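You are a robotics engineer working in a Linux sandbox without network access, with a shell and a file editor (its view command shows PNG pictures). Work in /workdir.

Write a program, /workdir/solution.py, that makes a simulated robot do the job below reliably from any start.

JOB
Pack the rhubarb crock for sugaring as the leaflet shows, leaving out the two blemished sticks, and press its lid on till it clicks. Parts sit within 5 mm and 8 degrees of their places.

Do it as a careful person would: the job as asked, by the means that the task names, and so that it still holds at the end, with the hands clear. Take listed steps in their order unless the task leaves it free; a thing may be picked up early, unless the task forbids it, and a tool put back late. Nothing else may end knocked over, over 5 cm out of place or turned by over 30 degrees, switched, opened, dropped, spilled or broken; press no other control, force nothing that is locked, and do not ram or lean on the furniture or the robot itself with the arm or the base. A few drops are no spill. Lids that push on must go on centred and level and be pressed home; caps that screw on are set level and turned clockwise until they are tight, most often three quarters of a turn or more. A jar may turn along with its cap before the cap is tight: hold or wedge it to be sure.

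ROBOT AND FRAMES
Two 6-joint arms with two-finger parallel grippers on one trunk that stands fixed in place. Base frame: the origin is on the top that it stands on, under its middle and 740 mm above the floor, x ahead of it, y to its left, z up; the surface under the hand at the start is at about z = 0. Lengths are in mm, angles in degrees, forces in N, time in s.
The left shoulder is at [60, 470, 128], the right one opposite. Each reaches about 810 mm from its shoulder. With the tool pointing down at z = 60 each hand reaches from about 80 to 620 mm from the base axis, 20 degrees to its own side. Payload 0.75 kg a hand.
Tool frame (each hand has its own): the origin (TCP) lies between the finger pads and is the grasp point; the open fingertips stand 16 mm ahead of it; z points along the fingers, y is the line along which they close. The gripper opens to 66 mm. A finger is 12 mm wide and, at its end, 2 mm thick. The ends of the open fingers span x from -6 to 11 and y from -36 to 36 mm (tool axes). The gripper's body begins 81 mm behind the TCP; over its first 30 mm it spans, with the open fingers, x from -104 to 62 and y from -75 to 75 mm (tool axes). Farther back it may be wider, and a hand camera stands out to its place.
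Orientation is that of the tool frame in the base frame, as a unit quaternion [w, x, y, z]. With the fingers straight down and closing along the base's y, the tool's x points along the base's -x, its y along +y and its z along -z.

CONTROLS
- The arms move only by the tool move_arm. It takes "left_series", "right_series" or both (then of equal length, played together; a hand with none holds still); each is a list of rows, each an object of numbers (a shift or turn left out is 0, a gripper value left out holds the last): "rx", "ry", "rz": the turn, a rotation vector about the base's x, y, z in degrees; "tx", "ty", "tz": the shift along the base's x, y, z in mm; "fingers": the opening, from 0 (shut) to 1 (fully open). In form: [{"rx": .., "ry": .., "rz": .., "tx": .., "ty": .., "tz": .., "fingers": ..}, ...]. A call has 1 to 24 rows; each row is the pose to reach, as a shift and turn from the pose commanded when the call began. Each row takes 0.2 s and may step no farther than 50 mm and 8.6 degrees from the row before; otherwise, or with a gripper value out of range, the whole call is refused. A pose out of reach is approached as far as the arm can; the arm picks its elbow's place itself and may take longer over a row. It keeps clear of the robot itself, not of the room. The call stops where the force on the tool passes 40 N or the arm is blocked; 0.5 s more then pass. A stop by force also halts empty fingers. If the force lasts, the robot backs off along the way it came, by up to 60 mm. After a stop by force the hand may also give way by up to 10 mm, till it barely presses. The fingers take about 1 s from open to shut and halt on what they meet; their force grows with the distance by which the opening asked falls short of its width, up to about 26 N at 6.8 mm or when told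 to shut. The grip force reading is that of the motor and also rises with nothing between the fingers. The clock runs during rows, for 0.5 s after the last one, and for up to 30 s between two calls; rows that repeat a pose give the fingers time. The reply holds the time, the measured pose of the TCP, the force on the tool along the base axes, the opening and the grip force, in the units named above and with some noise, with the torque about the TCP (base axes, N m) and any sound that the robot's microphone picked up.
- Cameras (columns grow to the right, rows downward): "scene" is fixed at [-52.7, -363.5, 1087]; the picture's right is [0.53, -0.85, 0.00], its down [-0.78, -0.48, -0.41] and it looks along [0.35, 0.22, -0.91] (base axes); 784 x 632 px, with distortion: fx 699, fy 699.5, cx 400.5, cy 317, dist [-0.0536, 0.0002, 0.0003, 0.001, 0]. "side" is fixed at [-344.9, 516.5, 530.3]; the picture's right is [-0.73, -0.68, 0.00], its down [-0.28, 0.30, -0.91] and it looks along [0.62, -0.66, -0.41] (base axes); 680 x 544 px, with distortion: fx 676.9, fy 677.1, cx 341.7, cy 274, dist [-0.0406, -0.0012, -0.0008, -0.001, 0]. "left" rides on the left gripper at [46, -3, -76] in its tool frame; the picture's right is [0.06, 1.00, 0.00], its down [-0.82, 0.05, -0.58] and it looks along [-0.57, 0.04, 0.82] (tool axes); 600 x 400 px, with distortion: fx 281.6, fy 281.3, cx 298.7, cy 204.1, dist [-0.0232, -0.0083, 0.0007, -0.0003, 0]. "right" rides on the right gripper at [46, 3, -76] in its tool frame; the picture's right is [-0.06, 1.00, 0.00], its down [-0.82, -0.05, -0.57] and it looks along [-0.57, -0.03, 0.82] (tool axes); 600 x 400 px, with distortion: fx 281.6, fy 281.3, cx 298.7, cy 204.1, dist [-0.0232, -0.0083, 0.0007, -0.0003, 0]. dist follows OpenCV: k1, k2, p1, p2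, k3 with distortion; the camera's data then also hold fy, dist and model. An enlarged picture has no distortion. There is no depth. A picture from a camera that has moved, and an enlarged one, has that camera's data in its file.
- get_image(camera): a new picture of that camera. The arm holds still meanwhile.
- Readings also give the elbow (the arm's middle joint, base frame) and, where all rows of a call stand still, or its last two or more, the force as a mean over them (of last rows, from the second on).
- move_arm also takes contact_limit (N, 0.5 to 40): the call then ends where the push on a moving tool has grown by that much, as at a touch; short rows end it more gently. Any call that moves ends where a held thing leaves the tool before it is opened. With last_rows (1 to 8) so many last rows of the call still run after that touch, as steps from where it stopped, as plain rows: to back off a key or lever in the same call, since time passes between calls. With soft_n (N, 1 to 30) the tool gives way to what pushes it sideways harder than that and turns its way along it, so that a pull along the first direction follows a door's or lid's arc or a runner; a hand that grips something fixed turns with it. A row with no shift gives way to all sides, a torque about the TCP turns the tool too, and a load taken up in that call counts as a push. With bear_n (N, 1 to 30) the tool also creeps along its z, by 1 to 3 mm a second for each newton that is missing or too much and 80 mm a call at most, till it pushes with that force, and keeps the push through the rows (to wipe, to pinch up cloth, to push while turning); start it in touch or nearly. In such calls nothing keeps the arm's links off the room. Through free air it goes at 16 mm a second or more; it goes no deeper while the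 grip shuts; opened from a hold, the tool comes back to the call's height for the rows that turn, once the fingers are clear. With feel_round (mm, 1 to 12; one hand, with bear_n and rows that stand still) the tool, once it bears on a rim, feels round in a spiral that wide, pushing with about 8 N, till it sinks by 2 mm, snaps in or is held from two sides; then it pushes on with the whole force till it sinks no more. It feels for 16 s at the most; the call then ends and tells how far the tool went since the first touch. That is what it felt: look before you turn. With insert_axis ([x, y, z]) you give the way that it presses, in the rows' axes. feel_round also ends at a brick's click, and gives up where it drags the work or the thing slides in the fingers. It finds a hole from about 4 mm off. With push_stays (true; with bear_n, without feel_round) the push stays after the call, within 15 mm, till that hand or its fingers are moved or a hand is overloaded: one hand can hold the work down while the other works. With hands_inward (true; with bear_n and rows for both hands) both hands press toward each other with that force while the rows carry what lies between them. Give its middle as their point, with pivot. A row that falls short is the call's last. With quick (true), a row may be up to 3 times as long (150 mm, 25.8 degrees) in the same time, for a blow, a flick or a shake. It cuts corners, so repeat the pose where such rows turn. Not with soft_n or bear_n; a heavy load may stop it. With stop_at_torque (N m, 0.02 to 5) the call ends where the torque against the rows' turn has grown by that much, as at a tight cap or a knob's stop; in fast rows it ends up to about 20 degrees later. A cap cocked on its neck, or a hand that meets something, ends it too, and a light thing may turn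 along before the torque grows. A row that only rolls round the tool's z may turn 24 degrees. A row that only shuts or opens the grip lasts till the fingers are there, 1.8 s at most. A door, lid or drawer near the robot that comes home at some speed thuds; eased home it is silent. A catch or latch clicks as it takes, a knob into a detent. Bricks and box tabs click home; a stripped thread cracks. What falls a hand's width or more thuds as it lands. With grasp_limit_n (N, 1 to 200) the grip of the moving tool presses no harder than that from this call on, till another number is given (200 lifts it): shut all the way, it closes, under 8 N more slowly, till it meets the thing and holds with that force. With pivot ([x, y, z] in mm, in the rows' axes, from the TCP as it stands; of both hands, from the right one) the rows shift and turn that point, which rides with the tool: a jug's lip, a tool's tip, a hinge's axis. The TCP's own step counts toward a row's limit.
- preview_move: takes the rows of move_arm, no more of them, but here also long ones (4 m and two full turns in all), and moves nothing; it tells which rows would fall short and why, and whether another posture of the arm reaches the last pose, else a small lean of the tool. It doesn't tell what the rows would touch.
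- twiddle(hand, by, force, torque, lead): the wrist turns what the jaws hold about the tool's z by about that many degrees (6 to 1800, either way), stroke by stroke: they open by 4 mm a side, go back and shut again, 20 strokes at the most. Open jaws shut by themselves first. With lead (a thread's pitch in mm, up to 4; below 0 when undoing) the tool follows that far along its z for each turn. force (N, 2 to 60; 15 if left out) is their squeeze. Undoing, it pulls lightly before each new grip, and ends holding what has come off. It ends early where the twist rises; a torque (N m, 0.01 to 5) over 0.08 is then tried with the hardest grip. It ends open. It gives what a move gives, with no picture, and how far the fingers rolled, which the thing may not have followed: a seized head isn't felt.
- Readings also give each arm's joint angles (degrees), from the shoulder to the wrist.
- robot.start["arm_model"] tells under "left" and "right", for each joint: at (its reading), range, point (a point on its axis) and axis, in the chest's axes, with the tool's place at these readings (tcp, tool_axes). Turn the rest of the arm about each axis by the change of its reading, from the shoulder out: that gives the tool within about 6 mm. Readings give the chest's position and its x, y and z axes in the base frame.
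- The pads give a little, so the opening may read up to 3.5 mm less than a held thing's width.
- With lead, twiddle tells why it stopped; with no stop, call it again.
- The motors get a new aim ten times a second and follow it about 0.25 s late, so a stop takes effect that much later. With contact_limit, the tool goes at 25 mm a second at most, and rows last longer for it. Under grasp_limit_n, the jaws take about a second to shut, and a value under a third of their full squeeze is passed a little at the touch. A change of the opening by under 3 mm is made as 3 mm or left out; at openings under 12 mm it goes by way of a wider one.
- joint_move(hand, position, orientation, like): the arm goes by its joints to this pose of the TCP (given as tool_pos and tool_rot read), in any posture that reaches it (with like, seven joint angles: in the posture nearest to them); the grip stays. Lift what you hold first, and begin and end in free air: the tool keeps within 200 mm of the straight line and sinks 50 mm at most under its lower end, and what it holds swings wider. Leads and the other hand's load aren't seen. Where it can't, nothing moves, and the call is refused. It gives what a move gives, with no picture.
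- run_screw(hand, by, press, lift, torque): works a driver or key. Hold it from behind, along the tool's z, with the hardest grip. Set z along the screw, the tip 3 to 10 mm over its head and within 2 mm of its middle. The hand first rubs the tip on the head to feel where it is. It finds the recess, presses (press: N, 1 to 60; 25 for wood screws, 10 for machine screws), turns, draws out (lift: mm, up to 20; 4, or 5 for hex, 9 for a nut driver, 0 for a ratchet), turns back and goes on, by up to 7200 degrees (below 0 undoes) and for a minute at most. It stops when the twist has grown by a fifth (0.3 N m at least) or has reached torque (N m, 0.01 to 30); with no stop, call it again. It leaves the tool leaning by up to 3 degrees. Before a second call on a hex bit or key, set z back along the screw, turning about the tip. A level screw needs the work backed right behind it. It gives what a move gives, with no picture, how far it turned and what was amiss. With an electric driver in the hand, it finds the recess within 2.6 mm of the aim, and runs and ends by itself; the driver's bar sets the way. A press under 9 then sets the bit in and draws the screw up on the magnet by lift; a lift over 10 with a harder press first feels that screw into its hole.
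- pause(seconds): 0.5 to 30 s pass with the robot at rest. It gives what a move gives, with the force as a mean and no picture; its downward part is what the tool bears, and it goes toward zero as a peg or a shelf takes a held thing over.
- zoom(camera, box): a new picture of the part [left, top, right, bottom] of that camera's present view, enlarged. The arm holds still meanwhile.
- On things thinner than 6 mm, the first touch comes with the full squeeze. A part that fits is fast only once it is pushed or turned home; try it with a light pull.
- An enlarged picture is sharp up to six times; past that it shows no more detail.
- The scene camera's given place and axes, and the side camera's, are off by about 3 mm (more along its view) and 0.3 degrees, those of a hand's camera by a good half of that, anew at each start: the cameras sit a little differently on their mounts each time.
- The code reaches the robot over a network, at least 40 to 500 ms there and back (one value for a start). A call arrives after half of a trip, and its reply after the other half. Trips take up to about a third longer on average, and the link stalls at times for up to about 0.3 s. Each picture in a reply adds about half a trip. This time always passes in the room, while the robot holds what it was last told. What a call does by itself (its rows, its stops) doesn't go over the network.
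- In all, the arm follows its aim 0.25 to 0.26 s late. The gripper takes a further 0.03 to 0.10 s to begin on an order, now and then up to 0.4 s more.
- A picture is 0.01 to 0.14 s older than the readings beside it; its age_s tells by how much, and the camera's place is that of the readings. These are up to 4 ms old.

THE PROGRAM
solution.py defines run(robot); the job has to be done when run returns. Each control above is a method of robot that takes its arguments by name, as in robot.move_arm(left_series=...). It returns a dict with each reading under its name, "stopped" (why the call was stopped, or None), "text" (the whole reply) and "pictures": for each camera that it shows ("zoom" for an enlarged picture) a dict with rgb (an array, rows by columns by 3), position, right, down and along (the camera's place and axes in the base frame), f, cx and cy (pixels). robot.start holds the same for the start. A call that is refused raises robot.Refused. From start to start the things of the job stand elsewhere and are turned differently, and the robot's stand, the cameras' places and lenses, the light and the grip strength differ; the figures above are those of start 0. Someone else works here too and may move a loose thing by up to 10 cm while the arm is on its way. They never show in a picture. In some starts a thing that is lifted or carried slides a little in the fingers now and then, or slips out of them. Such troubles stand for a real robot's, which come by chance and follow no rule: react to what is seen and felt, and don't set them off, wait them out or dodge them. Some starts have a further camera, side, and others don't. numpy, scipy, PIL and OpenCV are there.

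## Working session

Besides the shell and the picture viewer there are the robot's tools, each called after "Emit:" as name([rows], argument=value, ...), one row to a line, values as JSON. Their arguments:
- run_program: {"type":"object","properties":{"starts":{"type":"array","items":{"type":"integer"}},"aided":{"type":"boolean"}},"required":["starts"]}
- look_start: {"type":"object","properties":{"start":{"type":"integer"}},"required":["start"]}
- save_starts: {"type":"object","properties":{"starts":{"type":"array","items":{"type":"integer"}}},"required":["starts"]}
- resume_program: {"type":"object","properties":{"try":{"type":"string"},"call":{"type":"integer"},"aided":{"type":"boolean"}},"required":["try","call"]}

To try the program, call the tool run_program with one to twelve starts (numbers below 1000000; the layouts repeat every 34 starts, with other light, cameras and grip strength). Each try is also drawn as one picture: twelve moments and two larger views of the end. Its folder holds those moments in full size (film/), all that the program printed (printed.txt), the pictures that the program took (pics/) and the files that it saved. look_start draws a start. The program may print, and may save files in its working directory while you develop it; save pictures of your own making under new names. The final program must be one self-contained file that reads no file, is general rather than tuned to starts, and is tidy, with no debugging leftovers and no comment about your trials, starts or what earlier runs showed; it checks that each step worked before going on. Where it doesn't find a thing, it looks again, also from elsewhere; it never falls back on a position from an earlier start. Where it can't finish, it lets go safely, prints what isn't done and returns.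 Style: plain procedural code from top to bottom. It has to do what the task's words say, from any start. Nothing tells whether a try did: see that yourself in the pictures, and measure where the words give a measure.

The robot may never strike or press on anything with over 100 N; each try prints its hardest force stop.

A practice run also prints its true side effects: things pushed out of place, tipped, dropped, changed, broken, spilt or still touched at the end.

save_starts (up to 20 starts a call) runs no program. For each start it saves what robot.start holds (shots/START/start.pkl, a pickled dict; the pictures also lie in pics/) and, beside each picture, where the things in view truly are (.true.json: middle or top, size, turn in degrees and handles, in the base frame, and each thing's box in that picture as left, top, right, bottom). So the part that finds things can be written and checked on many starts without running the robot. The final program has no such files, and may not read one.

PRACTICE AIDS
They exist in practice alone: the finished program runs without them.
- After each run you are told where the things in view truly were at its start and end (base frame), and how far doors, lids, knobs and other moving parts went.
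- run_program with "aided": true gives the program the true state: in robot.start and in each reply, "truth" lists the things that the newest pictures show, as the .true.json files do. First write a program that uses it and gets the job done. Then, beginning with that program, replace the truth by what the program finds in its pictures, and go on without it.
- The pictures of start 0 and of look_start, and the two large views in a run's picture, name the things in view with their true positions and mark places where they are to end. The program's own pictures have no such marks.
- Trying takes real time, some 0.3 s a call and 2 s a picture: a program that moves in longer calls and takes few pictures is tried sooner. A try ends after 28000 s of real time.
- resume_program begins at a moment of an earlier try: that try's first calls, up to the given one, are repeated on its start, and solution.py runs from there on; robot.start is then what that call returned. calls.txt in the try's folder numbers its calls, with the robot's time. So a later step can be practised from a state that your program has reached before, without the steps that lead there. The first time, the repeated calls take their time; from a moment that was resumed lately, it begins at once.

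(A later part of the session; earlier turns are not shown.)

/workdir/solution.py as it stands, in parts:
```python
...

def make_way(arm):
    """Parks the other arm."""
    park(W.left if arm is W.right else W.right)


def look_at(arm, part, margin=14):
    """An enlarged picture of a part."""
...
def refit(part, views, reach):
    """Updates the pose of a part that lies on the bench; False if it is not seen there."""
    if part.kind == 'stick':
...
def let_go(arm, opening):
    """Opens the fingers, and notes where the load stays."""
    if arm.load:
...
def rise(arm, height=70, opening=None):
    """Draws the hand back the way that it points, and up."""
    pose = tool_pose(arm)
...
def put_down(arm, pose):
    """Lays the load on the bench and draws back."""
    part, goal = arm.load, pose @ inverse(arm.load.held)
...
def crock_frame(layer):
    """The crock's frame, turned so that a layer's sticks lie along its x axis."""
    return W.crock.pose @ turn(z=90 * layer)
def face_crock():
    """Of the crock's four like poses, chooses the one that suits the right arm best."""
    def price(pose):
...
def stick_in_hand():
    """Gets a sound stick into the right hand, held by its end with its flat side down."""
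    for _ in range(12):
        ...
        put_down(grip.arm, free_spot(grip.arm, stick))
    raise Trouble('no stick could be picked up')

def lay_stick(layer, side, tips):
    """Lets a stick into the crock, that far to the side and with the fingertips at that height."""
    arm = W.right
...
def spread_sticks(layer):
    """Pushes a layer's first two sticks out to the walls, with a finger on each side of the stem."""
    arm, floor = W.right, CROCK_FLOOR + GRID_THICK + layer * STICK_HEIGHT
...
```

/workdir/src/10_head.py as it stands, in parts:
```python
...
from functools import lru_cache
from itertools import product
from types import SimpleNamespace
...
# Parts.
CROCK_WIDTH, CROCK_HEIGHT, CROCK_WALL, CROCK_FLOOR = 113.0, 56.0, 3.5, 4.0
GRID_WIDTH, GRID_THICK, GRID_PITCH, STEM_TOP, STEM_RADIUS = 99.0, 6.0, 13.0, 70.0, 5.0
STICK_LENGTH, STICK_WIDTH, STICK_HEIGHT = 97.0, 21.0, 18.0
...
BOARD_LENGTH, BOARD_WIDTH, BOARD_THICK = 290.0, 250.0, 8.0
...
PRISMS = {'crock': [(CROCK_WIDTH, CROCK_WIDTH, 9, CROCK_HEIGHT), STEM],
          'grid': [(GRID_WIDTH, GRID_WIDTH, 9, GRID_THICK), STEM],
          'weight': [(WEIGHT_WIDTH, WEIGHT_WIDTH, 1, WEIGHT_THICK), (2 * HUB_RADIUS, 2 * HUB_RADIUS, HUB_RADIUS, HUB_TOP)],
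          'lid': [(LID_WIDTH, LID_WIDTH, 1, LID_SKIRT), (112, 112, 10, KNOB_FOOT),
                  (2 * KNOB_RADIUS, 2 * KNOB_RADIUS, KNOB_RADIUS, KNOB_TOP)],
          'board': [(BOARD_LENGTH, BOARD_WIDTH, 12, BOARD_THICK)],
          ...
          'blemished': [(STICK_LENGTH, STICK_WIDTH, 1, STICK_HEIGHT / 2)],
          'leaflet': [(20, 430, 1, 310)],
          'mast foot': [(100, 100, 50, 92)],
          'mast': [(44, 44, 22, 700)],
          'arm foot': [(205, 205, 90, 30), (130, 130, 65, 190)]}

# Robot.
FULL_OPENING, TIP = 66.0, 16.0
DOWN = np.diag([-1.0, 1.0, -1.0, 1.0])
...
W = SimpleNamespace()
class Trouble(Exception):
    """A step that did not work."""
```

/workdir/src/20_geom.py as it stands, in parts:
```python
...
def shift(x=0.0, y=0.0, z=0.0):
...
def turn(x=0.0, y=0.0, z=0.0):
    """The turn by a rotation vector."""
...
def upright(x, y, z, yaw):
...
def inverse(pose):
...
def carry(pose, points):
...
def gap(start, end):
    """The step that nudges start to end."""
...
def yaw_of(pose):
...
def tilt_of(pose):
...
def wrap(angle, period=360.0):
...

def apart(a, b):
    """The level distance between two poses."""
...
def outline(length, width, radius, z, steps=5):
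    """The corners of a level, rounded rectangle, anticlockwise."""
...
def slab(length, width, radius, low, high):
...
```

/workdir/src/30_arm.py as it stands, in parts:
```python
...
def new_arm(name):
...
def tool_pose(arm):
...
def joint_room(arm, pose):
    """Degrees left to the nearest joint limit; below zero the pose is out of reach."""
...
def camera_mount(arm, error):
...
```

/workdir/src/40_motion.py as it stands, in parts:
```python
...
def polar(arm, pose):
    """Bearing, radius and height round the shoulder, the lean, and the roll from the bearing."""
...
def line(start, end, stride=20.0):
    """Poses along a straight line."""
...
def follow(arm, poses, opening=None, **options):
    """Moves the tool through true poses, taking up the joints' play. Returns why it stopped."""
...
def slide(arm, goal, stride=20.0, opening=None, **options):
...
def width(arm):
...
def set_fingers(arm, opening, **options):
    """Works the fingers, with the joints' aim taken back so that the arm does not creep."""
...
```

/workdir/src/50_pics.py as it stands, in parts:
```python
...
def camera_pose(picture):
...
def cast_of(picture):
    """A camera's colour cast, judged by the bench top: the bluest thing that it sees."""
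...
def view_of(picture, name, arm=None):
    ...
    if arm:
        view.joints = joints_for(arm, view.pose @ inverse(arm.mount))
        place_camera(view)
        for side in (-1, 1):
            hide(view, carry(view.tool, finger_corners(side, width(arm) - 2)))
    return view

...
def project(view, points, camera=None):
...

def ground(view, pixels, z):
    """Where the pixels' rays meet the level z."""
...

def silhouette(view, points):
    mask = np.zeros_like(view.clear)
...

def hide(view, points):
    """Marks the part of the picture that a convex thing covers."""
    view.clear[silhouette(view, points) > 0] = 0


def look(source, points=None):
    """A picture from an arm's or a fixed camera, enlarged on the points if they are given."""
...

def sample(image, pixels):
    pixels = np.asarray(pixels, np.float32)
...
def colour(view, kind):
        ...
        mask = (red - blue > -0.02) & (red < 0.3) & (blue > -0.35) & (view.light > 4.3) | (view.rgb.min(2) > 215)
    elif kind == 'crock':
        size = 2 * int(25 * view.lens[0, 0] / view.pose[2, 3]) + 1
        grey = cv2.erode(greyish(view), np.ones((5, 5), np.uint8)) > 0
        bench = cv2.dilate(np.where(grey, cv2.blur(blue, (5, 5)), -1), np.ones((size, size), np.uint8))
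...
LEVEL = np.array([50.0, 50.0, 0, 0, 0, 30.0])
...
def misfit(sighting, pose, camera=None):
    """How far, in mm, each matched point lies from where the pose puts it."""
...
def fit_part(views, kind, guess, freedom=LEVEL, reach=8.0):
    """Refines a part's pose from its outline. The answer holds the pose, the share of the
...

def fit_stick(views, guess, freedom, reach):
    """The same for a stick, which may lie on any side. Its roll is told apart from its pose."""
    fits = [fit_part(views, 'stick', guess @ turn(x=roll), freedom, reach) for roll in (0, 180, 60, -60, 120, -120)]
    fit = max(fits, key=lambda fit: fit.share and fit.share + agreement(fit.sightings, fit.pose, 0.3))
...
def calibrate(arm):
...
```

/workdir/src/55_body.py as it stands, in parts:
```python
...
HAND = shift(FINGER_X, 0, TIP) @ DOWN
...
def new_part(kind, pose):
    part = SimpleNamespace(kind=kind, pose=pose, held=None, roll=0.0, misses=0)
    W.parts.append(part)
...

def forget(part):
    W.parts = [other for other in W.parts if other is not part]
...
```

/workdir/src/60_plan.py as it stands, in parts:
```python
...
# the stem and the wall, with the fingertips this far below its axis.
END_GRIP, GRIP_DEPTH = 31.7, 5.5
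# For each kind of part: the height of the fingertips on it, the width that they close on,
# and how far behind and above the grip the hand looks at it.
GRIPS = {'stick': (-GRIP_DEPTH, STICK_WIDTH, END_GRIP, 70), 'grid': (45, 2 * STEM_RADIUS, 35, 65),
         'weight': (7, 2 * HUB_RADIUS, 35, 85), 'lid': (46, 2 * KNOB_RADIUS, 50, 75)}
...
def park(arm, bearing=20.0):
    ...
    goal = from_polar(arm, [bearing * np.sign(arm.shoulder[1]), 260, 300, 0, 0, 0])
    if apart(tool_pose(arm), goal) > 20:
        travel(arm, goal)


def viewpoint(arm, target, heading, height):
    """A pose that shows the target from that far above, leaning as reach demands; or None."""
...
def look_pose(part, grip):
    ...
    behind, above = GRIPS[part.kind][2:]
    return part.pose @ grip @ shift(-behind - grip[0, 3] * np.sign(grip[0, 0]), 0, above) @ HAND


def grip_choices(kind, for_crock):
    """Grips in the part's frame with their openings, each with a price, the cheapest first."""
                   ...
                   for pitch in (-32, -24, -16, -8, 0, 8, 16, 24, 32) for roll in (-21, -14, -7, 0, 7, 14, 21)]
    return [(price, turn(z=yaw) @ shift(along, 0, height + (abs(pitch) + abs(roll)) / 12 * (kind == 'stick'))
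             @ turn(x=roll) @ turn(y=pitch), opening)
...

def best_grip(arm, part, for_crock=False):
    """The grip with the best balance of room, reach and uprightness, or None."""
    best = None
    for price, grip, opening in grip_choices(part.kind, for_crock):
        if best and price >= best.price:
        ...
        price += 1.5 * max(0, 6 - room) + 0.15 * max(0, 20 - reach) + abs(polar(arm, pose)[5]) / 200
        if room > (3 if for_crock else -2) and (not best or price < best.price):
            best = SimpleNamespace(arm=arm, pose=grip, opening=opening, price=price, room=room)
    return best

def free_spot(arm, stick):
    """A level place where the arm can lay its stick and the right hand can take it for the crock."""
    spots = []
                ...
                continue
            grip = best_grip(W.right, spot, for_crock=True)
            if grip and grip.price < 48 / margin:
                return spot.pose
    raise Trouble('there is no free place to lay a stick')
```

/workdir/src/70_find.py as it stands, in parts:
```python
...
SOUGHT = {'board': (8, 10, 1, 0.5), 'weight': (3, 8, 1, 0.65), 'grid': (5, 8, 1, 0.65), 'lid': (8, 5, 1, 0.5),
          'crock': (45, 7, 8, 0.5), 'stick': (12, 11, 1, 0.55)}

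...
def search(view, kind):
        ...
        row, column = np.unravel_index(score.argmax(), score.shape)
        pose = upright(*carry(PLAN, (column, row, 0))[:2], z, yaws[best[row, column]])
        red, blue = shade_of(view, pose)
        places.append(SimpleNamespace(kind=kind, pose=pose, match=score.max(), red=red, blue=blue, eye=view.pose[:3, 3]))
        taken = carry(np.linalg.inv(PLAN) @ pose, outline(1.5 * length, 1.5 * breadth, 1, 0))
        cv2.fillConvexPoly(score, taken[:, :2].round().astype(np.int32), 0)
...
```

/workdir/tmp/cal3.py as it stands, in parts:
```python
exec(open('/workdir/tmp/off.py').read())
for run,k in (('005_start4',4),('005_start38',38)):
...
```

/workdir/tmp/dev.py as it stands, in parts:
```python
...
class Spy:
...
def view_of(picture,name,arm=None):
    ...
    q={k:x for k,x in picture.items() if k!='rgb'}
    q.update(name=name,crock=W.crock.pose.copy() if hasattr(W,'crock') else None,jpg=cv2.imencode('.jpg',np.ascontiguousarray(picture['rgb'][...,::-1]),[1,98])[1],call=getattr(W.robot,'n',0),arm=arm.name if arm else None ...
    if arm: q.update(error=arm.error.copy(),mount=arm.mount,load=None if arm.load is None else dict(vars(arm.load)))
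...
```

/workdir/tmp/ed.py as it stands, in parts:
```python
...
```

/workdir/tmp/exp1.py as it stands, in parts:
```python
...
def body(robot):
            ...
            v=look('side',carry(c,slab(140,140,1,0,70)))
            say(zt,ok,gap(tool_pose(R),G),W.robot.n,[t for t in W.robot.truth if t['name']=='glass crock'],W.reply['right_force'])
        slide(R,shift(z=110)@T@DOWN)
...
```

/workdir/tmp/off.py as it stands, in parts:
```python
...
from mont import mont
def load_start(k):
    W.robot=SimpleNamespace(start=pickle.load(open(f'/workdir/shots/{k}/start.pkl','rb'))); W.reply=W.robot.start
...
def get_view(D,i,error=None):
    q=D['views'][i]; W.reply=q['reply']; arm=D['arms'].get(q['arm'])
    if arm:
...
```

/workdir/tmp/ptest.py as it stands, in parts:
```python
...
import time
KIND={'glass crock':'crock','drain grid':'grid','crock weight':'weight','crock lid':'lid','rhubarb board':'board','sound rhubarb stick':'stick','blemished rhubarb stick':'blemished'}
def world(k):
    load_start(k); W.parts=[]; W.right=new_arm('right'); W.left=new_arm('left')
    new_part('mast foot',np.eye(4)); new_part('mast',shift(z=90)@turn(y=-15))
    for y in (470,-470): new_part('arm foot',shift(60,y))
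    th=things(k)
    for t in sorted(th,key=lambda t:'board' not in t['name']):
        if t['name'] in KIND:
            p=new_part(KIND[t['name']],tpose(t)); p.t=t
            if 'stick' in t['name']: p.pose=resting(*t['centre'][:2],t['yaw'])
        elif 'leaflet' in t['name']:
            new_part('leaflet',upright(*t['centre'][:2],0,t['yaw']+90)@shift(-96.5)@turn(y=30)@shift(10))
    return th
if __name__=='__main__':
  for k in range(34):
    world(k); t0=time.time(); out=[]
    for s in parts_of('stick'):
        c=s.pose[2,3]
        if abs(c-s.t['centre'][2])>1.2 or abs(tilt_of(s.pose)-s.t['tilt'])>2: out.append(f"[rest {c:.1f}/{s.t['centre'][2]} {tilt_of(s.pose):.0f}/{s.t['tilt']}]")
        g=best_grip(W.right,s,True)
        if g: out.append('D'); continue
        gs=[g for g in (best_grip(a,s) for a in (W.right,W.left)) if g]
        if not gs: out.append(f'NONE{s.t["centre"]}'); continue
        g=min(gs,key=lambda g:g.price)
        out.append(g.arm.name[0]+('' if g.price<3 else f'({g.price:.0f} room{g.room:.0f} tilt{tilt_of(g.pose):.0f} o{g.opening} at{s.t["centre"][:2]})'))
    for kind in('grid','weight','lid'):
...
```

```bash
cd /workdir/tmp; python3 - <<'E'
exec(open('/workdir/tmp/ed.py').read())
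sub(P,"    if kind == 'crock':\n        length = breadth = length - 0.8\n","")
sub(P,"""    if arm:
        view.joints""","""    if not arm:
        view.pose = W.scene_error @ view.pose
    else:
        view.joints""")
sub(P,"""            hide(view, carry(view.tool, finger_corners(side, width(arm) - 2)))
""","""            hide(view, carry(view.tool, finger_corners(side, width(arm) - 2)))
""")
between(P,"def look(source","def sample",'''def look(arm=None, points=None):
    """A picture from an arm's camera, enlarged on the points if they are given, or of the scene."""
    name = arm.name if arm else 'scene'
    if points is None:
        return view_of(W.robot.get_image(camera=name)['pictures'][name], name, arm)
    first = W.robot.start['pictures'][name]
    seen = carry(inverse(tool_pose(arm) @ camera_mount(arm, arm.error)), points)
    pixels = seen[:, :2] / np.maximum(seen[:, 2:], 1.0) * first['f'] + (first['cx'], first['cy'])
    size = np.array(first['rgb'].shape[1::-1])
    low, high = np.clip(pixels.min(0), 0, size), np.clip(pixels.max(0), 0, size)
    span = size * np.clip(((high - low) / size).max(), 1 / 6, 0.98)
    corner = np.clip((low + high - span) / 2, 0, size - span)
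    box = [int(v) for v in np.r_[corner, corner + span]]
    return view_of(W.robot.zoom(camera=name, box=box)['pictures']['zoom'], name, arm)


''')
between(P,"def ground(view","def silhouette","")
between(P,"def silhouette","def look(",'''def hide(view, points):
    """Marks the part of the picture that a convex thing covers."""
    cv2.fillConvexPoly(view.clear, cv2.convexHull(np.clip(project(view, points), -2e4, 2e4).astype(np.int32)), 0)


''')
sub(P,"""def fit_stick(views, guess, freedom, reach):""","""def fit_stick(views, guess, freedom, reach, rolls):""")
sub(P,"for roll in (0, 180, 60, -60, 120, -120)]","for roll in rolls]")
sub(G,"def apart(a, b):",'''def aligned(pose, like, period=90.0):
    """Of a symmetrical part's like poses, the one that is turned most like the other pose."""
    return pose @ turn(z=period * round((yaw_of(like) - yaw_of(pose)) / period))


def apart(a, b):''')
sub(B,"def forget(part):",'''def the(kind):
    return parts_of(kind)[0]


def forget(part):''')
sub(F,"'crock': (45, 7, 8, 0.5)","'crock': (45, 7, 8, 0.42)")
sub(F,", eye=view.pose[:3, 3]))","))")
sub(F,"""        pose = upright(*carry(PLAN, (column, row, 0))[:2], z, yaws[best[row, column]])
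        red, blue = shade_of(view, pose)
        places.append(SimpleNamespace(kind=kind, pose=pose, match=score.max(), red=red, blue=blue))
""","""        pose = upright(*carry(PLAN, (column, row, 0)), yaws[best[row, column]])
        red, blue = shade_of(view, shift(z=z) @ pose)
        places.append(SimpleNamespace(kind=kind, pose=pose, view=view, match=score.max(), red=red, blue=blue))
""")
open(F,'a').write('''

def overviews():
    """Pictures of the bench: with both arms swung aside, and then from other stands."""
    for arm in (W.left, W.right):
        park(arm, 75)
    yield look()
    for arm, bearing in ((W.right, -25), (W.left, -25), (W.right, -70), (W.left, -70), (W.right, 15)):
        park(arm, bearing)
        yield look()
        yield look(arm)
        park(arm, 75)


def adopt(kind, places):
    """Makes the known parts of a kind agree with the places where such parts were seen."""
    known, period = parts_of(kind), 90 if PRISMS[kind][0][0] == PRISMS[kind][0][1] else 180
    for place in places:
        pose = resting(*place.pose[:2, 3], yaw_of(place.pose)) if place.kind == 'stick' else place.pose
        fit = fit_part([place.view], place.kind, pose, LEVEL, 8)
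        pose = fit.pose if fit.share > 0.45 else pose
        same = [part for part in known
                if apart(part.pose, pose) < 9 and abs(wrap(yaw_of(part.pose) - yaw_of(pose), period)) < 8]
        if same:
            known = [part for part in known if part is not same[0]]
        else:
            new_part(kind, aligned(pose, known[0].pose) if kind == 'crock' and known else pose)
    for part in known:
        forget(part)


def sort_out(places):
    """Tells which of the places are the parts that lie on the bench. Returns the kinds that lack one."""
    def among(kind, *others):
        return [place for place in places if place.kind == kind
                and all(distance_to(part, place.pose[None, :3, 3]) > 0 for other in others for part in parts_of(other))]

    for kind, others in (('board', ()), ('crock', ('board',)), ('weight', ('crock',)),
                         ('grid', ('crock', 'weight')), ('lid', ('crock', 'board'))):
        seen = among(kind, *others)
        if kind == 'crock':
            seen = [place for place in seen if all(apart(place.pose, known.pose) < 150 for known in parts_of(kind))]
        if W.wanted[kind] and (seen or kind != 'crock'):
            adopt(kind, sorted(seen, key=lambda place: place.red - place.blue if kind == 'weight' else place.match)[-1:])
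    sticks = among('stick', 'crock', 'weight')
    adopt('stick', [place for place in sticks if is_sound(place.red, place.blue)])
    adopt('blemished', [place for place in sticks if not is_sound(place.red, place.blue)])
    return [kind for kind, count in W.wanted.items() if len(parts_of(kind)) < count]


def survey():
    """Finds the things on the bench, and looks on from elsewhere while any is missing."""
    places = []
    for view in overviews():
        if not parts_of('leaflet') and not view.arm:
            for pose in find_leaflets(view):
                new_part('leaflet', pose)
        for leaflet in parts_of('leaflet'):
            hide(view, carry(leaflet.pose, part_points('leaflet')))
        places += [place for kind in SOUGHT for place in search(view, kind)
                   if not any(other.kind == kind and apart(other.pose, place.pose) < (35 if view.arm else 12)
                              for other in places)]
        missing = sort_out(places)
        note('survey', missing)
        if not missing:
            return
    raise Trouble('not found on the bench: ' + ', '.join(missing))


def look_at(arm, part, margin=14):
    """An enlarged picture of a part."""
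    corners = part_points(part.kind)
    pose = tool_pose(arm) @ part.held if part is arm.load else part.pose
    return look(arm, carry(pose, corners + margin * np.sign(corners) * (1, 1, 0.3)))


def locate(view, kind, pose, freedom):
    """Fits a part that may lie some way from where it is thought to be."""
    fit = fit_part([view], kind, pose, freedom, 10)
    near = [] if fit.share > 0.8 else [place for place in search(view, kind) if apart(place.pose, pose) < 130]
    guesses = [shift(z=pose[2, 3]) @ aligned(place.pose, pose, 180 if kind == 'board' else 90) for place in near[:1]]
    return max([fit] + [fit_part([view], kind, guess, freedom, 14) for guess in guesses], key=lambda fit: fit.share)


def sight(arm, part, stands, slack):
    """Fits the arm's errors to views of a part from several sides and heights. The part's known
    place may be off by the slack. False if the views do not agree."""
    mark = SimpleNamespace(guess=part.pose, pose=part.pose, freedom=np.array([slack, slack, 0, 0, 0, 0.5 + slack / 20]))
    before, sightings = (arm.error, arm.sightings), []
    for heading, height in stands:
        pose = viewpoint(arm, part.pose[:3, 3], heading, height)
        if pose is None:
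            continue
        travel(arm, pose, FULL_OPENING)
        fit = locate(look_at(arm, part, 25 if arm.sightings else 45), part.kind, mark.pose, np.array([50, 50, 10, 4, 4, 30]))
        note('sight', arm.name, part.kind, fit.share, gap(mark.pose, fit.pose))
        if fit.share > 0.45:
            sightings += fit.sightings
            sightings[-1].mark, sightings[-1].noise = mark, 0.15 if part.kind == 'grid' else 0.5
            arm.sightings = before[1] + sightings
            calibrate(arm)
            part.pose = mark.pose
    worst = max([np.median(np.abs(misfit(s, mark.pose))) for s in sightings] + [0])
    note('sighted', len(sightings), worst, gap(mark.guess, mark.pose), arm.error)
    if len(sightings) < len(stands) / 2 or worst > 1.0:
        arm.error, arm.sightings = before
        return False
    return True


def tune(arm):
    """Calibrates an arm. The right one's frame is the standard: the scene camera is set by it,
    and the left arm by the scene camera."""
    kind, slack, stands = (('grid', 12.0, ((0, 245), (110, 225), (-110, 265), (-50, 205), (55, 180))) if arm is W.right else
                           ('board', 2.5, ((0, 335), (70, 315), (-70, 355), (20, 255))))
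    for _ in range(3):
        part, before = the(kind), the(kind).pose
        bearing = polar(arm, before @ DOWN)[0]
        make_way(arm)
        if sight(arm, part, [(bearing + roll, height) for roll, height in stands], slack):
            break
        survey()
    else:
        raise Trouble(f'the {arm.name} arm could not be calibrated')
    if arm is W.right:
        W.scene_error = shift(*gap(before, part.pose)[:2])
        for other in W.parts:
            if other is not part and other.kind not in FIXTURES:
                other.pose = W.scene_error @ other.pose
''')
sub(H,"""          'leaflet': [(20, 430, 1, 310)],
          'mast foot': [(100, 100, 50, 92)],
          'mast': [(44, 44, 22, 700)],
          'arm foot': [(205, 205, 90, 30), (130, 130, 65, 190)]}
""","""          'leaflet': [(20, 430, 1, 310)]}
FIXTURES = {'mast foot': [(100, 100, 50, 92)], 'mast': [(44, 44, 22, 700)],
            'arm foot': [(205, 205, 90, 30), (130, 130, 65, 190)]}
PRISMS.update(FIXTURES)
""")
sub(H,"CROCK_WIDTH, CROCK_HEIGHT, CROCK_WALL, CROCK_FLOOR = 113.0, 56.0, 3.5, 4.0","CROCK_WIDTH, CROCK_HEIGHT, CROCK_FLOOR = 113.0, 56.0, 5.0")

# planning
sub(L,"def viewpoint(arm,",'''def make_way(arm):
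    """Parks the other arm."""
    park(W.left if arm is W.right else W.right)


def viewpoint(arm,''')
sub(L,"""    if apart(tool_pose(arm), goal) > 20:
        travel(arm, goal)
""","""    if apart(tool_pose(arm), goal) > 20:
        travel(arm, goal, FULL_OPENING)
""")
sub(L,'''def make_way(arm):
    """Parks the other arm."""
    park(W.left if arm is W.right else W.right)
''','''def make_way(arm):
    """Parks the other arm, unless it stands well aside."""
    other = W.left if arm is W.right else W.right
    if abs(tool_pose(other)[1, 3]) < 530:
        park(other)
''')
between(L,"def grip_choices","    return [(price, turn(z=yaw)",'''def purpose_of(stick):
    """What the right hand takes a stick for: the crock, or to turn it flat side down."""
    return 'crock' if abs(stick.roll) < 45 else 'turn'


def grip_choices(kind, purpose):
    """Grips in the part's frame with their openings, each with a price, the cheapest first."""
    height, size = GRIPS[kind][:2]
    if kind != 'stick':
        choices = [(abs(wrap(yaw - 45, 90)) / 10 + abs(pitch) / 2, yaw, 0, pitch, 0, size + 20)
                   for yaw in range(0, 360, 15) for pitch in (0, -8, 8, -16, 16)]
    elif purpose:
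        choices = [((38 - opening) / 4, yaw, -END_GRIP, 0 if purpose == 'crock' else -TURN_PITCH, 0, opening)
                   for yaw in (0, 180) for opening in (38, 31)]
    else:
        choices = [(abs(along + 12) / 20 + abs(pitch) / 10 + abs(roll) / 4 + (38 - opening) / 4, yaw, along, pitch, roll, opening)
                   for yaw in (0, 180) for along in (-42, -32, -16, 0, 16, 32, 42) for opening in (38, 31, 27)
                   for pitch in (-32, -24, -16, -8, 0, 8, 16, 24, 32) for roll in (-21, -14, -7, 0, 7, 14, 21)]
''')
sub(L,"def best_grip(arm, part, for_crock=False):","def best_grip(arm, part, purpose=None):")
sub(L,"grip_choices(part.kind, for_crock)","grip_choices(part.kind, purpose)")
sub(L,"(3 if for_crock else -2)","(3 if purpose == 'crock' else -2)")
sub(L,"price=price, room=room)","price=price, room=room, purpose=purpose)")
sub(L,"best_grip(W.right, spot, for_crock=True)","best_grip(W.right, spot, purpose_of(stick))")
sub(L,"and the right hand can take it for the crock.","and the right hand can take it on.")
sub(L,"END_GRIP, GRIP_DEPTH = 31.7, 5.5\n","END_GRIP, GRIP_DEPTH = 31.7, 5.5\n# To turn a stick over, the hand leans by this much as it takes it and as it lays it down.\nTURN_PITCH = 30.0\n")
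sub(L,"""    return part.pose @ grip @ shift(-behind - grip[0, 3] * np.sign(grip[0, 0]), 0, above) @ HAND
""","""    return part.pose @ grip @ shift(-behind - grip[0, 3] * np.sign(grip[0, 0]), 0, above) @ HAND
""")
between(L,"def free_spot","    raise Trouble('there is no free",'''def on_level(points):
    """Whether the points lie all over the board or all beside it."""
    edge = distance_to(the('board'), points * (1, 1, 0) - (0, 0, 20))
    return (edge < -3).all() or (edge > 6).all()


def spots(arm, stride):
    """Poses on the bench in the right arm's reach, the handiest first."""
    poses = [upright(x, y, 0, yaw) for x, y, yaw in product(range(110, 460, stride), range(-420, 130, stride), range(0, 360, 30))]
    return sorted(poses, key=lambda pose: apart(pose, shift(250, -20)) + abs(polar(arm, pose @ DOWN)[5]) / 3)


def free_spot(arm, stick):
    """A level place where the arm can lay its stick and the right hand can take it on."""
    others = [stick, the('board')]
    for margin, flat in product((16, 8), spots(arm, 15)):
        points = carry(flat, part_points('stick'))
        if not on_level(points) or clearance(points, *others) < margin:
            continue
        spot = SimpleNamespace(kind='stick', pose=resting(*flat[:2, 3], yaw_of(flat)))
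        tool = spot.pose @ inverse(stick.held)
        if min(joint_room(arm, tool), joint_room(arm, shift(z=60) @ tool)) < 8:
            continue
        if clearance(carry(tool, hand_points(38)), *others) < margin / 2:
            continue
        grip = best_grip(W.right, spot, purpose_of(stick))
        if grip and grip.price < 48 / margin:
            return spot.pose
''')
open(L,'a').write('''

def plan_turn(arm, stick):
    """A free place to stand the held stick on its far end, and the hand's path over its top to
    a grip from the stick's round side. Returns the path and the stick's pose."""
    height = -GRIP_DEPTH + TURN_PITCH / 12
    grips = [shift(-END_GRIP, 0, height) @ turn(y=-TURN_PITCH) @ turn(z=yaw) for yaw in (180, 0)]
    for flat, grip in product(spots(arm, 30), grips):
        foot = carry(flat, outline(40, 40, 10, 0))
        if not on_level(foot) or clearance(foot, stick, the('board')) < 15:
            continue
        floor = BOARD_THICK * (distance_to(the('board'), foot)[0] < 0)
        standing = shift(z=floor + STICK_LENGTH / 2) @ flat @ turn(y=90)
        turned = standing @ turn(x=stick.roll)
        first, last = standing @ inverse(stick.held), turned @ grip @ HAND
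        overs = [shift(*carry(standing, (-END_GRIP, 0, 0))) @ turn(z=yaw_of(tool @ turn(z=90)) - 90) @ HAND for tool in (first, last)]
        if min(joint_room(arm, shift(z=z) @ pose) for pose in [first, last] + overs for z in (0, 60)) < 10:
            continue
        path = [first] + line(first, overs[0]) + line(*overs) + line(overs[1], last)
        points = np.vstack([carry(pose, hand_points(50)) for pose in path])
        if min(joint_room(arm, pose) for pose in path) > 10 and min(clearance(points, stick), points[:, 2].min()) > 12:
            return path, turned
    raise Trouble('there is no free place to turn a stick over')
''')
E
cat > ../src/80_steps.py <<'E'
# ---------------------------------------------------------------- taking and laying down

def refit(part, views, reach):
    """Updates the pose of a part that lies on the bench; False if it is not seen there."""
    if part.kind == 'stick':
        fit = fit_stick(views, part.pose, np.array([30, 30, 3, 25, 4, 20]), reach, (0, 180, 60, -60, 120, -120))
        fit.share *= is_sound(*shade_of(views[0], fit.pose))
        part.roll = fit.roll
    else:
        fit = fit_part(views, part.kind, shift(z=-part.pose[2, 3]) @ part.pose, LEVEL + (0, 0, 1, 0, 0, 0), reach)
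    note('refit', part.kind, fit.share, gap(part.pose, fit.pose), part.roll)
    if fit.share > 0.45:
        part.pose = fit.pose
    return fit.share > 0.45


def holds(arm, part):
    return -7 < width(arm) - GRIPS[part.kind][1] < 4


def check_load(arm):
    """Measures how the part lies in the hand."""
    part, tool = arm.load, tool_pose(arm)
    if not holds(arm, part):
        raise Trouble(f'the {part.kind} slipped out of the fingers')
    views = [look_at(arm, part)]
    if part.kind == 'stick':
        rolls = (0, 180) if width(arm) > 18 else (0, 180, 90, -90)
        fit = fit_stick(views, tool @ part.held, np.array([8, 1, 3, 8, 6, 2]), 8, rolls)
    else:
        fit = fit_part(views, part.kind, tool @ part.held, np.array([4, 4, 3, 3, 3, 6]), 8)
    note('load', part.kind, fit.share, gap(HAND @ part.held, HAND @ inverse(tool) @ fit.pose), getattr(fit, 'roll', 0), width(arm))
    if fit.share < 0.4:
        raise Trouble(f'the {part.kind} does not lie in the hand as it should')
    part.held, part.roll = inverse(tool) @ fit.pose, fit.roll if part.kind == 'stick' else 0.0


def close_on(arm, part):
    """Shuts the fingers on a part, which they centre, and a stick also square to themselves."""
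    set_fingers(arm, 0)
    if not holds(arm, part):
        raise Trouble(f'the fingers missed the {part.kind}')
    held = HAND @ inverse(tool_pose(arm)) @ part.pose
    if part.kind == 'stick':
        way = held[:3, 0] * np.sign(held[0, 0])
        held = shift(*held[:3, 3]) @ turn(y=-np.degrees(np.arctan2(way[2], way[0])))
    held[1, 3] = 0
    arm.load, part.held = part, inverse(HAND) @ held


def let_go(arm, opening):
    """Opens the fingers, and notes where the load stays."""
    if arm.load:
        arm.load.pose, arm.load = tool_pose(arm) @ arm.load.held, None
    set_fingers(arm, min(opening, FULL_OPENING))


def rise(arm, height=70):
    """Draws the hand back the way that it points, and up."""
    pose = tool_pose(arm)
    way = np.array([0, 0, 1]) - pose[:3, 2]
    slide(arm, shift(*(height * way / np.linalg.norm(way))) @ pose, 15)


def take(part, grip):
    """Looks at a part, grips it and lifts it. False if it lies otherwise than the grip was planned for."""
    arm, planned = grip.arm, part.pose
    if not arm.sightings:
        tune(arm)
        return False
    part.misses += 1
    make_way(arm)
    travel(arm, look_pose(part, grip.pose), FULL_OPENING)
    views = [look_at(arm, part, 30)]
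    if not refit(part, views, 20):
        raise Trouble(f'the {part.kind} is not where it was')
    if apart(part.pose, planned) > 6 + grip.room / 2 or grip.purpose not in (None, purpose_of(part)):
        part.misses -= 1
        return False
    above = part.pose @ grip.pose @ shift(z=30) @ HAND
    slide(arm, above, opening=max(grip.opening, 38))
    settle(arm, above, 1.5, 2)
    if not refit(part, views + [look_at(arm, part)], 5):
        raise Trouble(f'the {part.kind} is not where it was')
    goal = part.pose @ grip.pose @ HAND
    slide(arm, goal @ shift(z=-18), 8, grip.opening)
    settle(arm, goal @ shift(z=-18), 1.5, 2)
    if slide(arm, goal, 6):
        raise Trouble(f'the hand met something beside the {part.kind}')
    settle(arm, goal, 1.0, 4)
    note('grip', gap(tool_pose(arm), goal))
    part.home = part.pose
    close_on(arm, part)
    rise(arm, 85)
    check_load(arm)
    part.misses -= 1
    return True


def put_down(arm, pose):
    """Lays the load on the bench and draws back."""
    part, goal = arm.load, pose @ inverse(arm.load.held)
    travel(arm, shift(z=50) @ goal)
    slide(arm, shift(z=6) @ goal, 12)
    settle(arm, shift(z=1) @ goal, 1.0, 3)
    let_go(arm, width(arm) + 14)
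    part.pose = pose
    rise(arm)


def turn_over(arm):
    """Stands the held stick on its end, and grips it anew so that it can be laid flat side down."""
    stick = arm.load
    path, turned = plan_turn(arm, stick)
    travel(arm, shift(z=45) @ path[0])
    settle(arm, shift(z=45) @ path[0], 1.5, 3)
    slide(arm, shift(z=5) @ path[0], 8)
    settle(arm, shift(z=-0.5) @ path[0], 1.0, 4)
    peek('standing')
    let_go(arm, 50)
    stick.pose, stick.roll = turned, 0.0
    if follow(arm, path[1:]):
        raise Trouble('the hand was stopped while it turned a stick over')
    settle(arm, path[-1], 1.2, 4)
    peek('regrip')
    close_on(arm, stick)
    slide(arm, shift(z=50) @ path[-1], 15)
    check_load(arm)


def free_hands():
    """After a mishap: lays down what a hand still holds, and lifts the hands clear."""
    for arm in (W.right, W.left):
        part = arm.load
        if part and holds(arm, part):
            slide(arm, drawn_in(arm, tool_pose(arm)) if tool_pose(arm)[2, 3] > 140 else shift(z=85) @ tool_pose(arm), 15)
            put_down(arm, free_spot(arm, part) if part.kind == 'stick' else part.home)
        elif tool_pose(arm)[2, 3] < 130:
            arm.load = None
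            set_fingers(arm, max(width(arm), min(width(arm) + 6, 40)))
            rise(arm, 80)
        arm.load = None


# ---------------------------------------------------------------- the crock

def crock_frame(layer=0):
    """The crock's frame, turned so that a layer's sticks lie along its x axis."""
    return the('crock').pose @ turn(z=90 * layer)


def floor_of(layer):
    """The height at which a layer lies; the weight is the third."""
    return CROCK_FLOOR + GRID_THICK + layer * STICK_HEIGHT


def face_crock():
    """Of the crock's four like poses, chooses the one that suits the right arm best."""
    def price(pose):
        hands = [pose @ turn(z=yaw) @ shift(-END_GRIP, side, z) @ HAND
                 for yaw in (0, 90) for side in (-20, 20) for z in (70, 130)]
        return max(abs(polar(W.right, hand)[5]) - 5 * min(room_at(W.right, hand, 30), 10) for hand in hands)

    the('crock').pose = min(map(crock_frame, range(4)), key=price)


def measure_crock():
    """Updates the crock's pose from where the right hand is. Returns the picture and how far the
    crock was from its known place."""
    arm, crock = W.right, the('crock')
    view = look(arm, carry(crock.pose, slab(150, 150, 1, 30, CROCK_HEIGHT)))
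    if arm.load:
        hide(view, carry(view.tool @ arm.load.held, part_points(arm.load.kind) * 1.04))
    fit = locate(view, 'crock', shift(z=-crock.pose[2, 3]) @ crock.pose, np.array([30, 30, 0.1 if arm.load else 1, 0, 0, 15]))
    note('crock', fit.share, gap(crock.pose, fit.pose)[[0, 1, 2, 5]], len(fit.sightings[0].points))
    if fit.share < 0.45:
        raise Trouble('the crock is not where it was')
    moved, crock.pose = apart(crock.pose, fit.pose), fit.pose
    return view, moved


def view_crock(layer=0):
    """Measures the crock from above, and returns the picture."""
    make_way(W.right)
    for _ in range(3):
        poses = [viewpoint(W.right, carry(crock_frame(), (0, 0, CROCK_HEIGHT)), yaw_of(crock_frame(layer + k)), 190)
                 for k in (0, 1, -1, 2)]
        travel(W.right, next(pose for pose in poses if pose is not None), FULL_OPENING)
        view, moved = measure_crock()
        if moved < 12:
            break
    report('top')
    return view


def fetch(kind):
    """Takes the grid, the weight or the lid with the right hand."""
    for _ in range(4):
        grip = best_grip(W.right, the(kind))
        if not grip:
            raise Trouble(f'the {kind} is out of reach')
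        if take(the(kind), grip):
            return
    raise Trouble(f'the {kind} could not be picked up')


def over_crock(z, place=(0, 0)):
    """The right hand's pose that holds its load level at that height and place in the crock."""
    arm = W.right
    poses = [crock_frame() @ shift(*place, z) @ turn(z=90 * k) @ inverse(arm.load.held) for k in range(4)]
    return min(poses, key=lambda pose: abs(wrap(yaw_of(pose @ DOWN) - yaw_of(crock_frame()) - 40))
               - 5 * min(joint_room(arm, shift(z=110 - z) @ pose), 15))


def lower(z, place=(0, 0), stride=6.0):
    """Lowers the right hand's load to that height in the crock, unless it meets something."""
    arm, goal = W.right, over_crock(z, place)
    stopped = slide(arm, goal, stride)
    note('lower', z, stopped, gap(tool_pose(arm), goal), W.reply['right_force'])
    if stopped or gap(goal, tool_pose(arm))[2] > 3 or not holds(arm, arm.load):
        raise Trouble(f'the {arm.load.kind} did not go down into its place')


def packed(part):
    """Lets go of the right hand's load in the crock."""
    let_go(W.right, width(W.right) + (7 if part.kind == 'stick' else 20))
    forget(part)
    W.wanted[part.kind] -= 1


def hover(z, ahead=0.0):
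    """Carries the load over the crock, and there checks the load and the crock's place."""
    arm = W.right
    travel(arm, over_crock(max(z, 100)))
    check_load(arm)
    slide(arm, over_crock(z) @ shift(-ahead))
    try:
        before = the('crock').pose
        measure_crock()
    except Trouble:
        note('crock not seen')
    the('crock').pose = before


def seat_grid():
    arm = W.right
    view_crock()
    fetch('grid')
    hover(CROCK_HEIGHT + 10)
    settle(arm, over_crock(CROCK_HEIGHT + 6))
    for z in (CROCK_HEIGHT - 3, CROCK_HEIGHT - 10, CROCK_FLOOR + 8):
        lower(z)
    settle(arm, over_crock(CROCK_FLOOR + 5), 0.6, 4)
    lower(CROCK_FLOOR)
    packed(arm.load)
    rise(arm, 80)


def check_grid():
    """Checks that the grid lies on the crock's floor, and refines the arm's errors on it there."""
    view = view_crock()
    fit = fit_part([view], 'grid', crock_frame() @ shift(z=CROCK_FLOOR), np.array([5, 5, 4, 3, 3, 5]), 6)
    note('grid in', fit.share, gap(crock_frame(), fit.pose))
    if fit.share < 0.45 or np.abs(gap(crock_frame() @ shift(z=CROCK_FLOOR), fit.pose)).max() > 5:
        raise Trouble('the grid does not lie in its place')
    grid = SimpleNamespace(kind='grid', pose=upright(*fit.pose[:2, 3], CROCK_FLOOR, yaw_of(fit.pose)))
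    sight(W.right, grid, [(yaw_of(crock_frame(layer)), 185) for layer in (0, 1)], 12.0)
    view_crock()


def stick_in_hand():
    """Gets a sound stick into the right hand, held by its end with its flat side down."""
    for _ in range(14):
        sticks = sorted(parts_of('stick'), key=lambda stick: (stick.misses, apart(stick.pose, crock_frame())))
        direct = ((stick, best_grip(W.right, stick, purpose_of(stick))) for stick in sticks if stick.misses == sticks[0].misses)
        relayed = ((stick, min(grips, key=lambda grip: grip.price)) for stick in sticks
                   for grips in [list(filter(None, (best_grip(arm, stick) for arm in (W.right, W.left))))] if grips)
        stick, grip = next(((stick, grip) for stick, grip in chain(direct, relayed) if grip), (None, None))
        if not grip:
            raise Trouble('no stick is in reach')
        note('stick', grip.arm.name, grip.purpose, ps(stick.pose), grip.price)
        if not take(stick, grip):
            continue
        held = HAND @ stick.held
        note('held', ps(held), stick.roll)
        if grip.purpose == purpose_of(stick) == 'crock' and abs(held[0, 3] - END_GRIP) < 3 and tilt_of(held) < 7:
            return stick
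        if grip.purpose == purpose_of(stick) == 'turn':
            turn_over(grip.arm)
        put_down(grip.arm, free_spot(grip.arm, stick))
    raise Trouble('no stick could be picked up')


def lay_stick(layer, side, tips):
    """Lets a stick into the crock, that far to the side and with the fingertips at that height."""
    arm = W.right
    stick = stick_in_hand()

    def hand(z):
        return crock_frame(layer) @ shift(-(HAND @ stick.held)[0, 3], side, z) @ HAND

    travel(arm, hand(110))
    slide(arm, hand(90))
    measure_crock()
    look_at(arm, stick)
    report('hover')
    slide(arm, hand(84))
    settle(arm, hand(82), 1.0, 4)
    if not holds(arm, stick) or slide(arm, hand(tips + 12), 10):
        raise Trouble('a stick did not go down into the crock')
    settle(arm, hand(tips + 12), 0.8, 3)
    settle(arm, hand(tips), 0.8, 4)
    note('release', gap(tool_pose(arm), hand(tips)), width(arm))
    packed(stick)
    slide(arm, hand(95), 12)
    view_crock(layer)


def spread_sticks(layer):
    """Pushes a layer's first two sticks out to the walls, with a finger on each side of the stem."""
    arm, floor = W.right, floor_of(layer)

    def hand(side, z):
        return crock_frame(1 - layer) @ shift(side, 0, z) @ HAND

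    travel(arm, hand(0, 100), 36)
    settle(arm, hand(0, 85), 1.0, 4)
    slide(arm, hand(0, floor + 7), 10)
    settle(arm, hand(0, floor + 7), 1.0, 3)
    for side in (1, -1):
        slide(arm, hand(side * 21, floor + 7), 4)
        settle(arm, hand(side * 24, floor + 7), 0.8, 4)
        note('pushed', gap(tool_pose(arm), hand(side * 24, floor + 7)))
    slide(arm, hand(0, floor + 14), 10)
    slide(arm, hand(0, 100))
    view_crock(layer)


def seat_weight():
    arm, top = W.right, floor_of(2)
    view = view_crock()
    stem = fit_part([view], 'stem', crock_frame() @ shift(z=CROCK_FLOOR), np.array([5, 5, 0, 0, 0, 0]), 6)
    place = (inverse(crock_frame()) @ stem.pose)[:2, 3]
    note('stem', stem.share, place)
    if stem.share < 0.45:
        raise Trouble('the stem is not to be seen')
    fetch('weight')
    hover(CROCK_FLOOR + STEM_TOP + 8)
    settle(arm, over_crock(CROCK_FLOOR + STEM_TOP + 4, place), 0.6)
    for z in (CROCK_FLOOR + STEM_TOP - 8, top + 8, top):
        lower(z, place, 4)
    packed(arm.load)
    rise(arm, 80)


def check_weight():
    fit = fit_part([view_crock()], 'weight', crock_frame() @ shift(z=floor_of(2)), np.array([5, 5, 8, 5, 5, 8]), 8)
    miss = gap(crock_frame() @ shift(z=floor_of(2)), fit.pose)
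    note('weight in', fit.share, miss)
    if fit.share < 0.45 or np.linalg.norm(miss[:3]) > 5 or np.linalg.norm(miss[3:]) > 8:
        raise Trouble('the weight does not lie in its place')


def close_lid():
    arm = W.right
    view_crock()
    fetch('lid')
    hover(CROCK_FLOOR + STEM_TOP + 8, 20)
    slide(arm, over_crock(CROCK_HEIGHT + 8), 10)
    settle(arm, over_crock(CROCK_HEIGHT + 5), 0.6)
    for z in range(52, 36, -2):
        stopped = slide(arm, over_crock(z), 3)
        note('lid', z, stopped, gap(tool_pose(arm), over_crock(48)), W.reply['right_force'], W.reply.get('heard'))
        if stopped or 'snap' in str(W.reply.get('heard')):
            break
    if 'snap' not in str(W.reply.get('heard')):
        raise Trouble('the lid did not click')
    packed(arm.load)
    rise(arm, 80)


E
cat > ../src/90_run.py <<'E'
# ---------------------------------------------------------------- the job

def begin(robot):
    W.robot, W.reply, W.parts, W.scene_error = robot, robot.start, [], np.eye(4)
    W.wanted = {'board': 1, 'crock': 1, 'grid': 1, 'stick': 8, 'weight': 1, 'lid': 1}
    W.casts = {name: cast_of(picture) for name, picture in robot.start['pictures'].items()}
    W.right, W.left = new_arm('right'), new_arm('left')
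    new_part('mast foot', np.eye(4))
    new_part('mast', shift(z=90) @ turn(y=-15))
    for arm in (W.right, W.left):
        new_part('arm foot', shift(*arm.shoulder[:2]))


def job():
    """The steps in their order, each with its name and arguments."""
    steps = [('finding the parts', survey), ('calibrating the arm', tune, W.right), ('facing the crock', face_crock),
             ('the grid', seat_grid), ('checking the grid', check_grid)]
    for layer in (0, 1):
        name, floor = f'layer {layer + 1}', floor_of(layer)
        steps += [(name, lay_stick, layer, side, max(floor + 7, 25)) for side in (-20.5, 20.5)]
        steps += [(name, spread_sticks, layer)]
        steps += [(name, lay_stick, layer, side, floor + 17.5) for side in (-17.8, 17.8)]
    return steps + [('the weight', seat_weight), ('checking the weight', check_weight), ('the lid', close_lid)]


def persist(step, *arguments):
    """Does a step; after a mishap it frees the hands, finds the parts anew and tries again."""
    for tries_left in range(5, -1, -1):
        try:
            return step(*arguments)
        except (Trouble, W.robot.Refused) as trouble:
            note('TROUBLE', trouble)
            if not tries_left:
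                raise
        free_hands()
        survey()


def run(robot):
    begin(robot)
    steps = job()
    try:
        while steps:
            note('STEP', steps[0][0], steps[0][2:] if steps[0][1] is not tune else '')
            persist(*steps[0][1:])
            steps.pop(0)
        print('The crock is packed and its lid has clicked.')
    except Exception as trouble:
        note_exception()
        print(f'Stopped: {trouble}. Not done:', ', '.join(dict.fromkeys(step[0] for step in steps)))
    try:
        free_hands()
        park(W.right)
    except (Trouble, robot.Refused) as trouble:
        print(f'The hands could not be parked: {trouble}')
E
python3 - <<'E'
exec(open('/workdir/tmp/ed.py').read())
sub(H,"from itertools import product","from itertools import chain, product")
sub(B,"held=None, roll=0.0","held=None, home=pose, roll=0.0")
sub('/workdir/tmp/dev.py',"crock=W.crock.pose.copy() if hasattr(W,'crock') else None","crock=the('crock').pose.copy() if parts_of('crock') else None,scene_error=W.scene_error")
sub('/workdir/tmp/off.py',"def load_start(k):","W.scene_error=np.eye(4)\ndef note(*a): pass\ndef load_start(k):")
sub('/workdir/tmp/off.py',"q=D['views'][i]; W.reply","q=D['views'][i]; W.scene_error=q.get('scene_error',np.eye(4)); W.reply")
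open('/workdir/tmp/dev.py','a').write('''
KIND={'glass crock':'crock','drain grid':'grid','crock weight':'weight','crock lid':'lid','rhubarb board':'board','sound rhubarb stick':'stick','blemished rhubarb stick':'blemished'}
def note(*a): say(W.robot.n,*[round(float(x),2) if isinstance(x,float) else np.round(x,1) if isinstance(x,np.ndarray) and len(x)<9 else x for x in a])
def note_exception():
    import traceback; say(traceback.format_exc())
def tpose(t): return upright(t['centre'][0],t['centre'][1],t['foot_top_z'][0],t['yaw'])
def peek(what):
    arm=W.right; c=tool_pose(arm)[:3,3]; name='side' if 'side' in W.robot.start['pictures'] else 'scene'
    first=W.robot.start['pictures'][name]; seen=carry(inverse(camera_pose(first)),c-(0,0,30)); px=seen[:2]/seen[2]*first['f']+(first['cx'],first['cy'])
    size=np.array(first['rgb'].shape[1::-1]); span=size/3.5; corner=np.clip(px-span/2,0,size-span)
    view_of(W.robot.zoom(camera=name,box=[int(v) for v in np.r_[corner,corner+span]])['pictures']['zoom'],name)
    say(W.robot.n,'PEEK',what,[(t['centre'],t['yaw'],t['tilt']) for t in W.robot.truth if np.hypot(*(t['centre'][:2]-c[:2]))<50])
def report(what):
    c=[t for t in W.robot.truth if t['name']=='glass crock']
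    if not c: return
    C=aligned(tpose(c[0]),the('crock').pose); out=[]
    for t in W.robot.truth:
        p=carry(inverse(C),t['centre'])
        if np.hypot(*p[:2])<60 and t is not c[0]: out.append('%s(%.0f %.0f %.0f y%.0f t%d)'%(KIND.get(t['name'],'?')[:2],*p,wrap(t['yaw']-yaw_of(C),90),t['tilt']))
    say(W.robot.n,'TRUE',what,gap(the('crock').pose,C)[[0,1,5]].round(1),' '.join(out))
_run=run
def run(robot):
    try: _run(Spy(robot))
    finally: dump()
''')
E
cat > t11.py <<'E'
import off
from off import *
from plan import things
from ptest import KIND
import time
for k in range(102,114):
    D=load_run(f'/workdir/runs/011_start{k}'); v=get_view(D,0); T=things(k%34); t0=time.time()
    off.begin(W.robot); off.overviews=lambda: iter([v])
    try: off.survey(); s=''
    except Trouble as e: s=str(e)
    E=[]
    for p in W.parts:
        tr=[t for t in T if KIND.get(t['name'])==p.kind]
        if not tr: continue
        t=min(tr,key=lambda t:np.hypot(*(t['centre'][:2]-p.pose[:2,3])))
        if p.pose[1,3]<450: E.append((p.kind,*(p.pose[:2,3]-t['centre'][:2]),wrap(yaw_of(p.pose)-t['yaw'],90)))
    g=[e for e in E if e[0]=='grid'][0]
    print(k,f'{time.time()-t0:.1f}',s,np.round(g[1:]),' '.join(f'{e[0][:2]}{np.hypot(e[1]-g[1],e[2]-g[2]):.0f}/{abs(e[3]):.0f}' for e in E))
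E
python3 t11.py
```

```text
102 3.9  [5. 1. 0.] bo1/0 cr2/1 we1/1 gr0/0 li1/1 st0/0 st1/0 st1/0 st1/1 st2/1 st2/1 st2/0 st3/2 bl1/0 bl2/0
103 3.7  [ 6. 12. -1.] bo0/0 cr1/0 we0/0 gr0/1 li2/1 st0/0 st1/0 st1/0 st0/0 st0/0 st0/1 st0/0 st2/0 bl2/0 bl4/0
104 3.7  [13. -6. -0.] bo1/0 cr5/1 we2/0 gr0/0 li1/0 st1/1 st0/0 st2/0 st0/0 st0/0 st1/0 st2/0 st1/0 bl4/0 bl5/1
105 3.5  [-2. -1. -0.] bo1/0 cr2/0 we1/0 gr0/0 li2/0 st2/0 st2/0 st1/0 st2/0 st2/0 st2/0 st2/1 st2/0 bl4/0 bl3/2
106 3.8  [-5.  0. -0.] bo3/0 cr2/1 we2/0 gr0/0 li3/0 st3/0 st4/1 st3/1 st5/1 st5/1 st4/1 st6/1 st4/1 bl1/1 bl1/1
107 3.8 not found on the bench: lid [-7.  1.  0.] bo1/0 cr2/0 we1/0 gr0/0 st1/0 st2/0 st0/1 st1/0 st1/0 st0/0 st2/1 st0/1 bl2/0 bl9/2
108 3.6  [-6.  6.  0.] bo1/0 cr3/1 we1/1 gr0/0 li3/0 st1/1 st1/1 st1/1 st1/0 st2/0 st1/0 st1/1 st1/0 bl2/1 bl6/1
109 3.5  [ 2. -2.  0.] bo0/0 cr0/2 we1/0 gr0/0 li1/0 st2/0 st0/0 st1/0 st1/0 st1/1 st0/1 st1/0 st1/1 bl3/0 bl4/0
110 3.8  [-6. -9. -0.] bo2/0 cr1/1 we1/0 gr0/0 li1/0 st1/0 st2/0 st3/0 st1/1 st2/0 st2/0 st3/0 st4/0 bl4/0 bl5/0
111 3.6  [-5. -2.  1.] bo1/0 cr3/1 we0/0 gr0/1 li2/1 st0/1 st1/0 st1/0 st1/0 st1/1 st1/0 st2/0 st3/1 bl2/1 bl5/0
112 3.8  [-5. -9. -0.] bo3/1 cr1/0 we2/1 gr0/0 li2/1 st2/1 st3/0 st5/0 st3/1 st4/0 st4/1 st2/0 st5/1 bl2/1 bl10/1
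113 3.6  [4. 5. 1.] bo4/0 cr6/1 we0/1 gr0/1 li3/1 st3/0 st4/0 st4/0 st2/0 st3/0 st4/0 st5/0 st3/1 bl4/1 bl1/2
```

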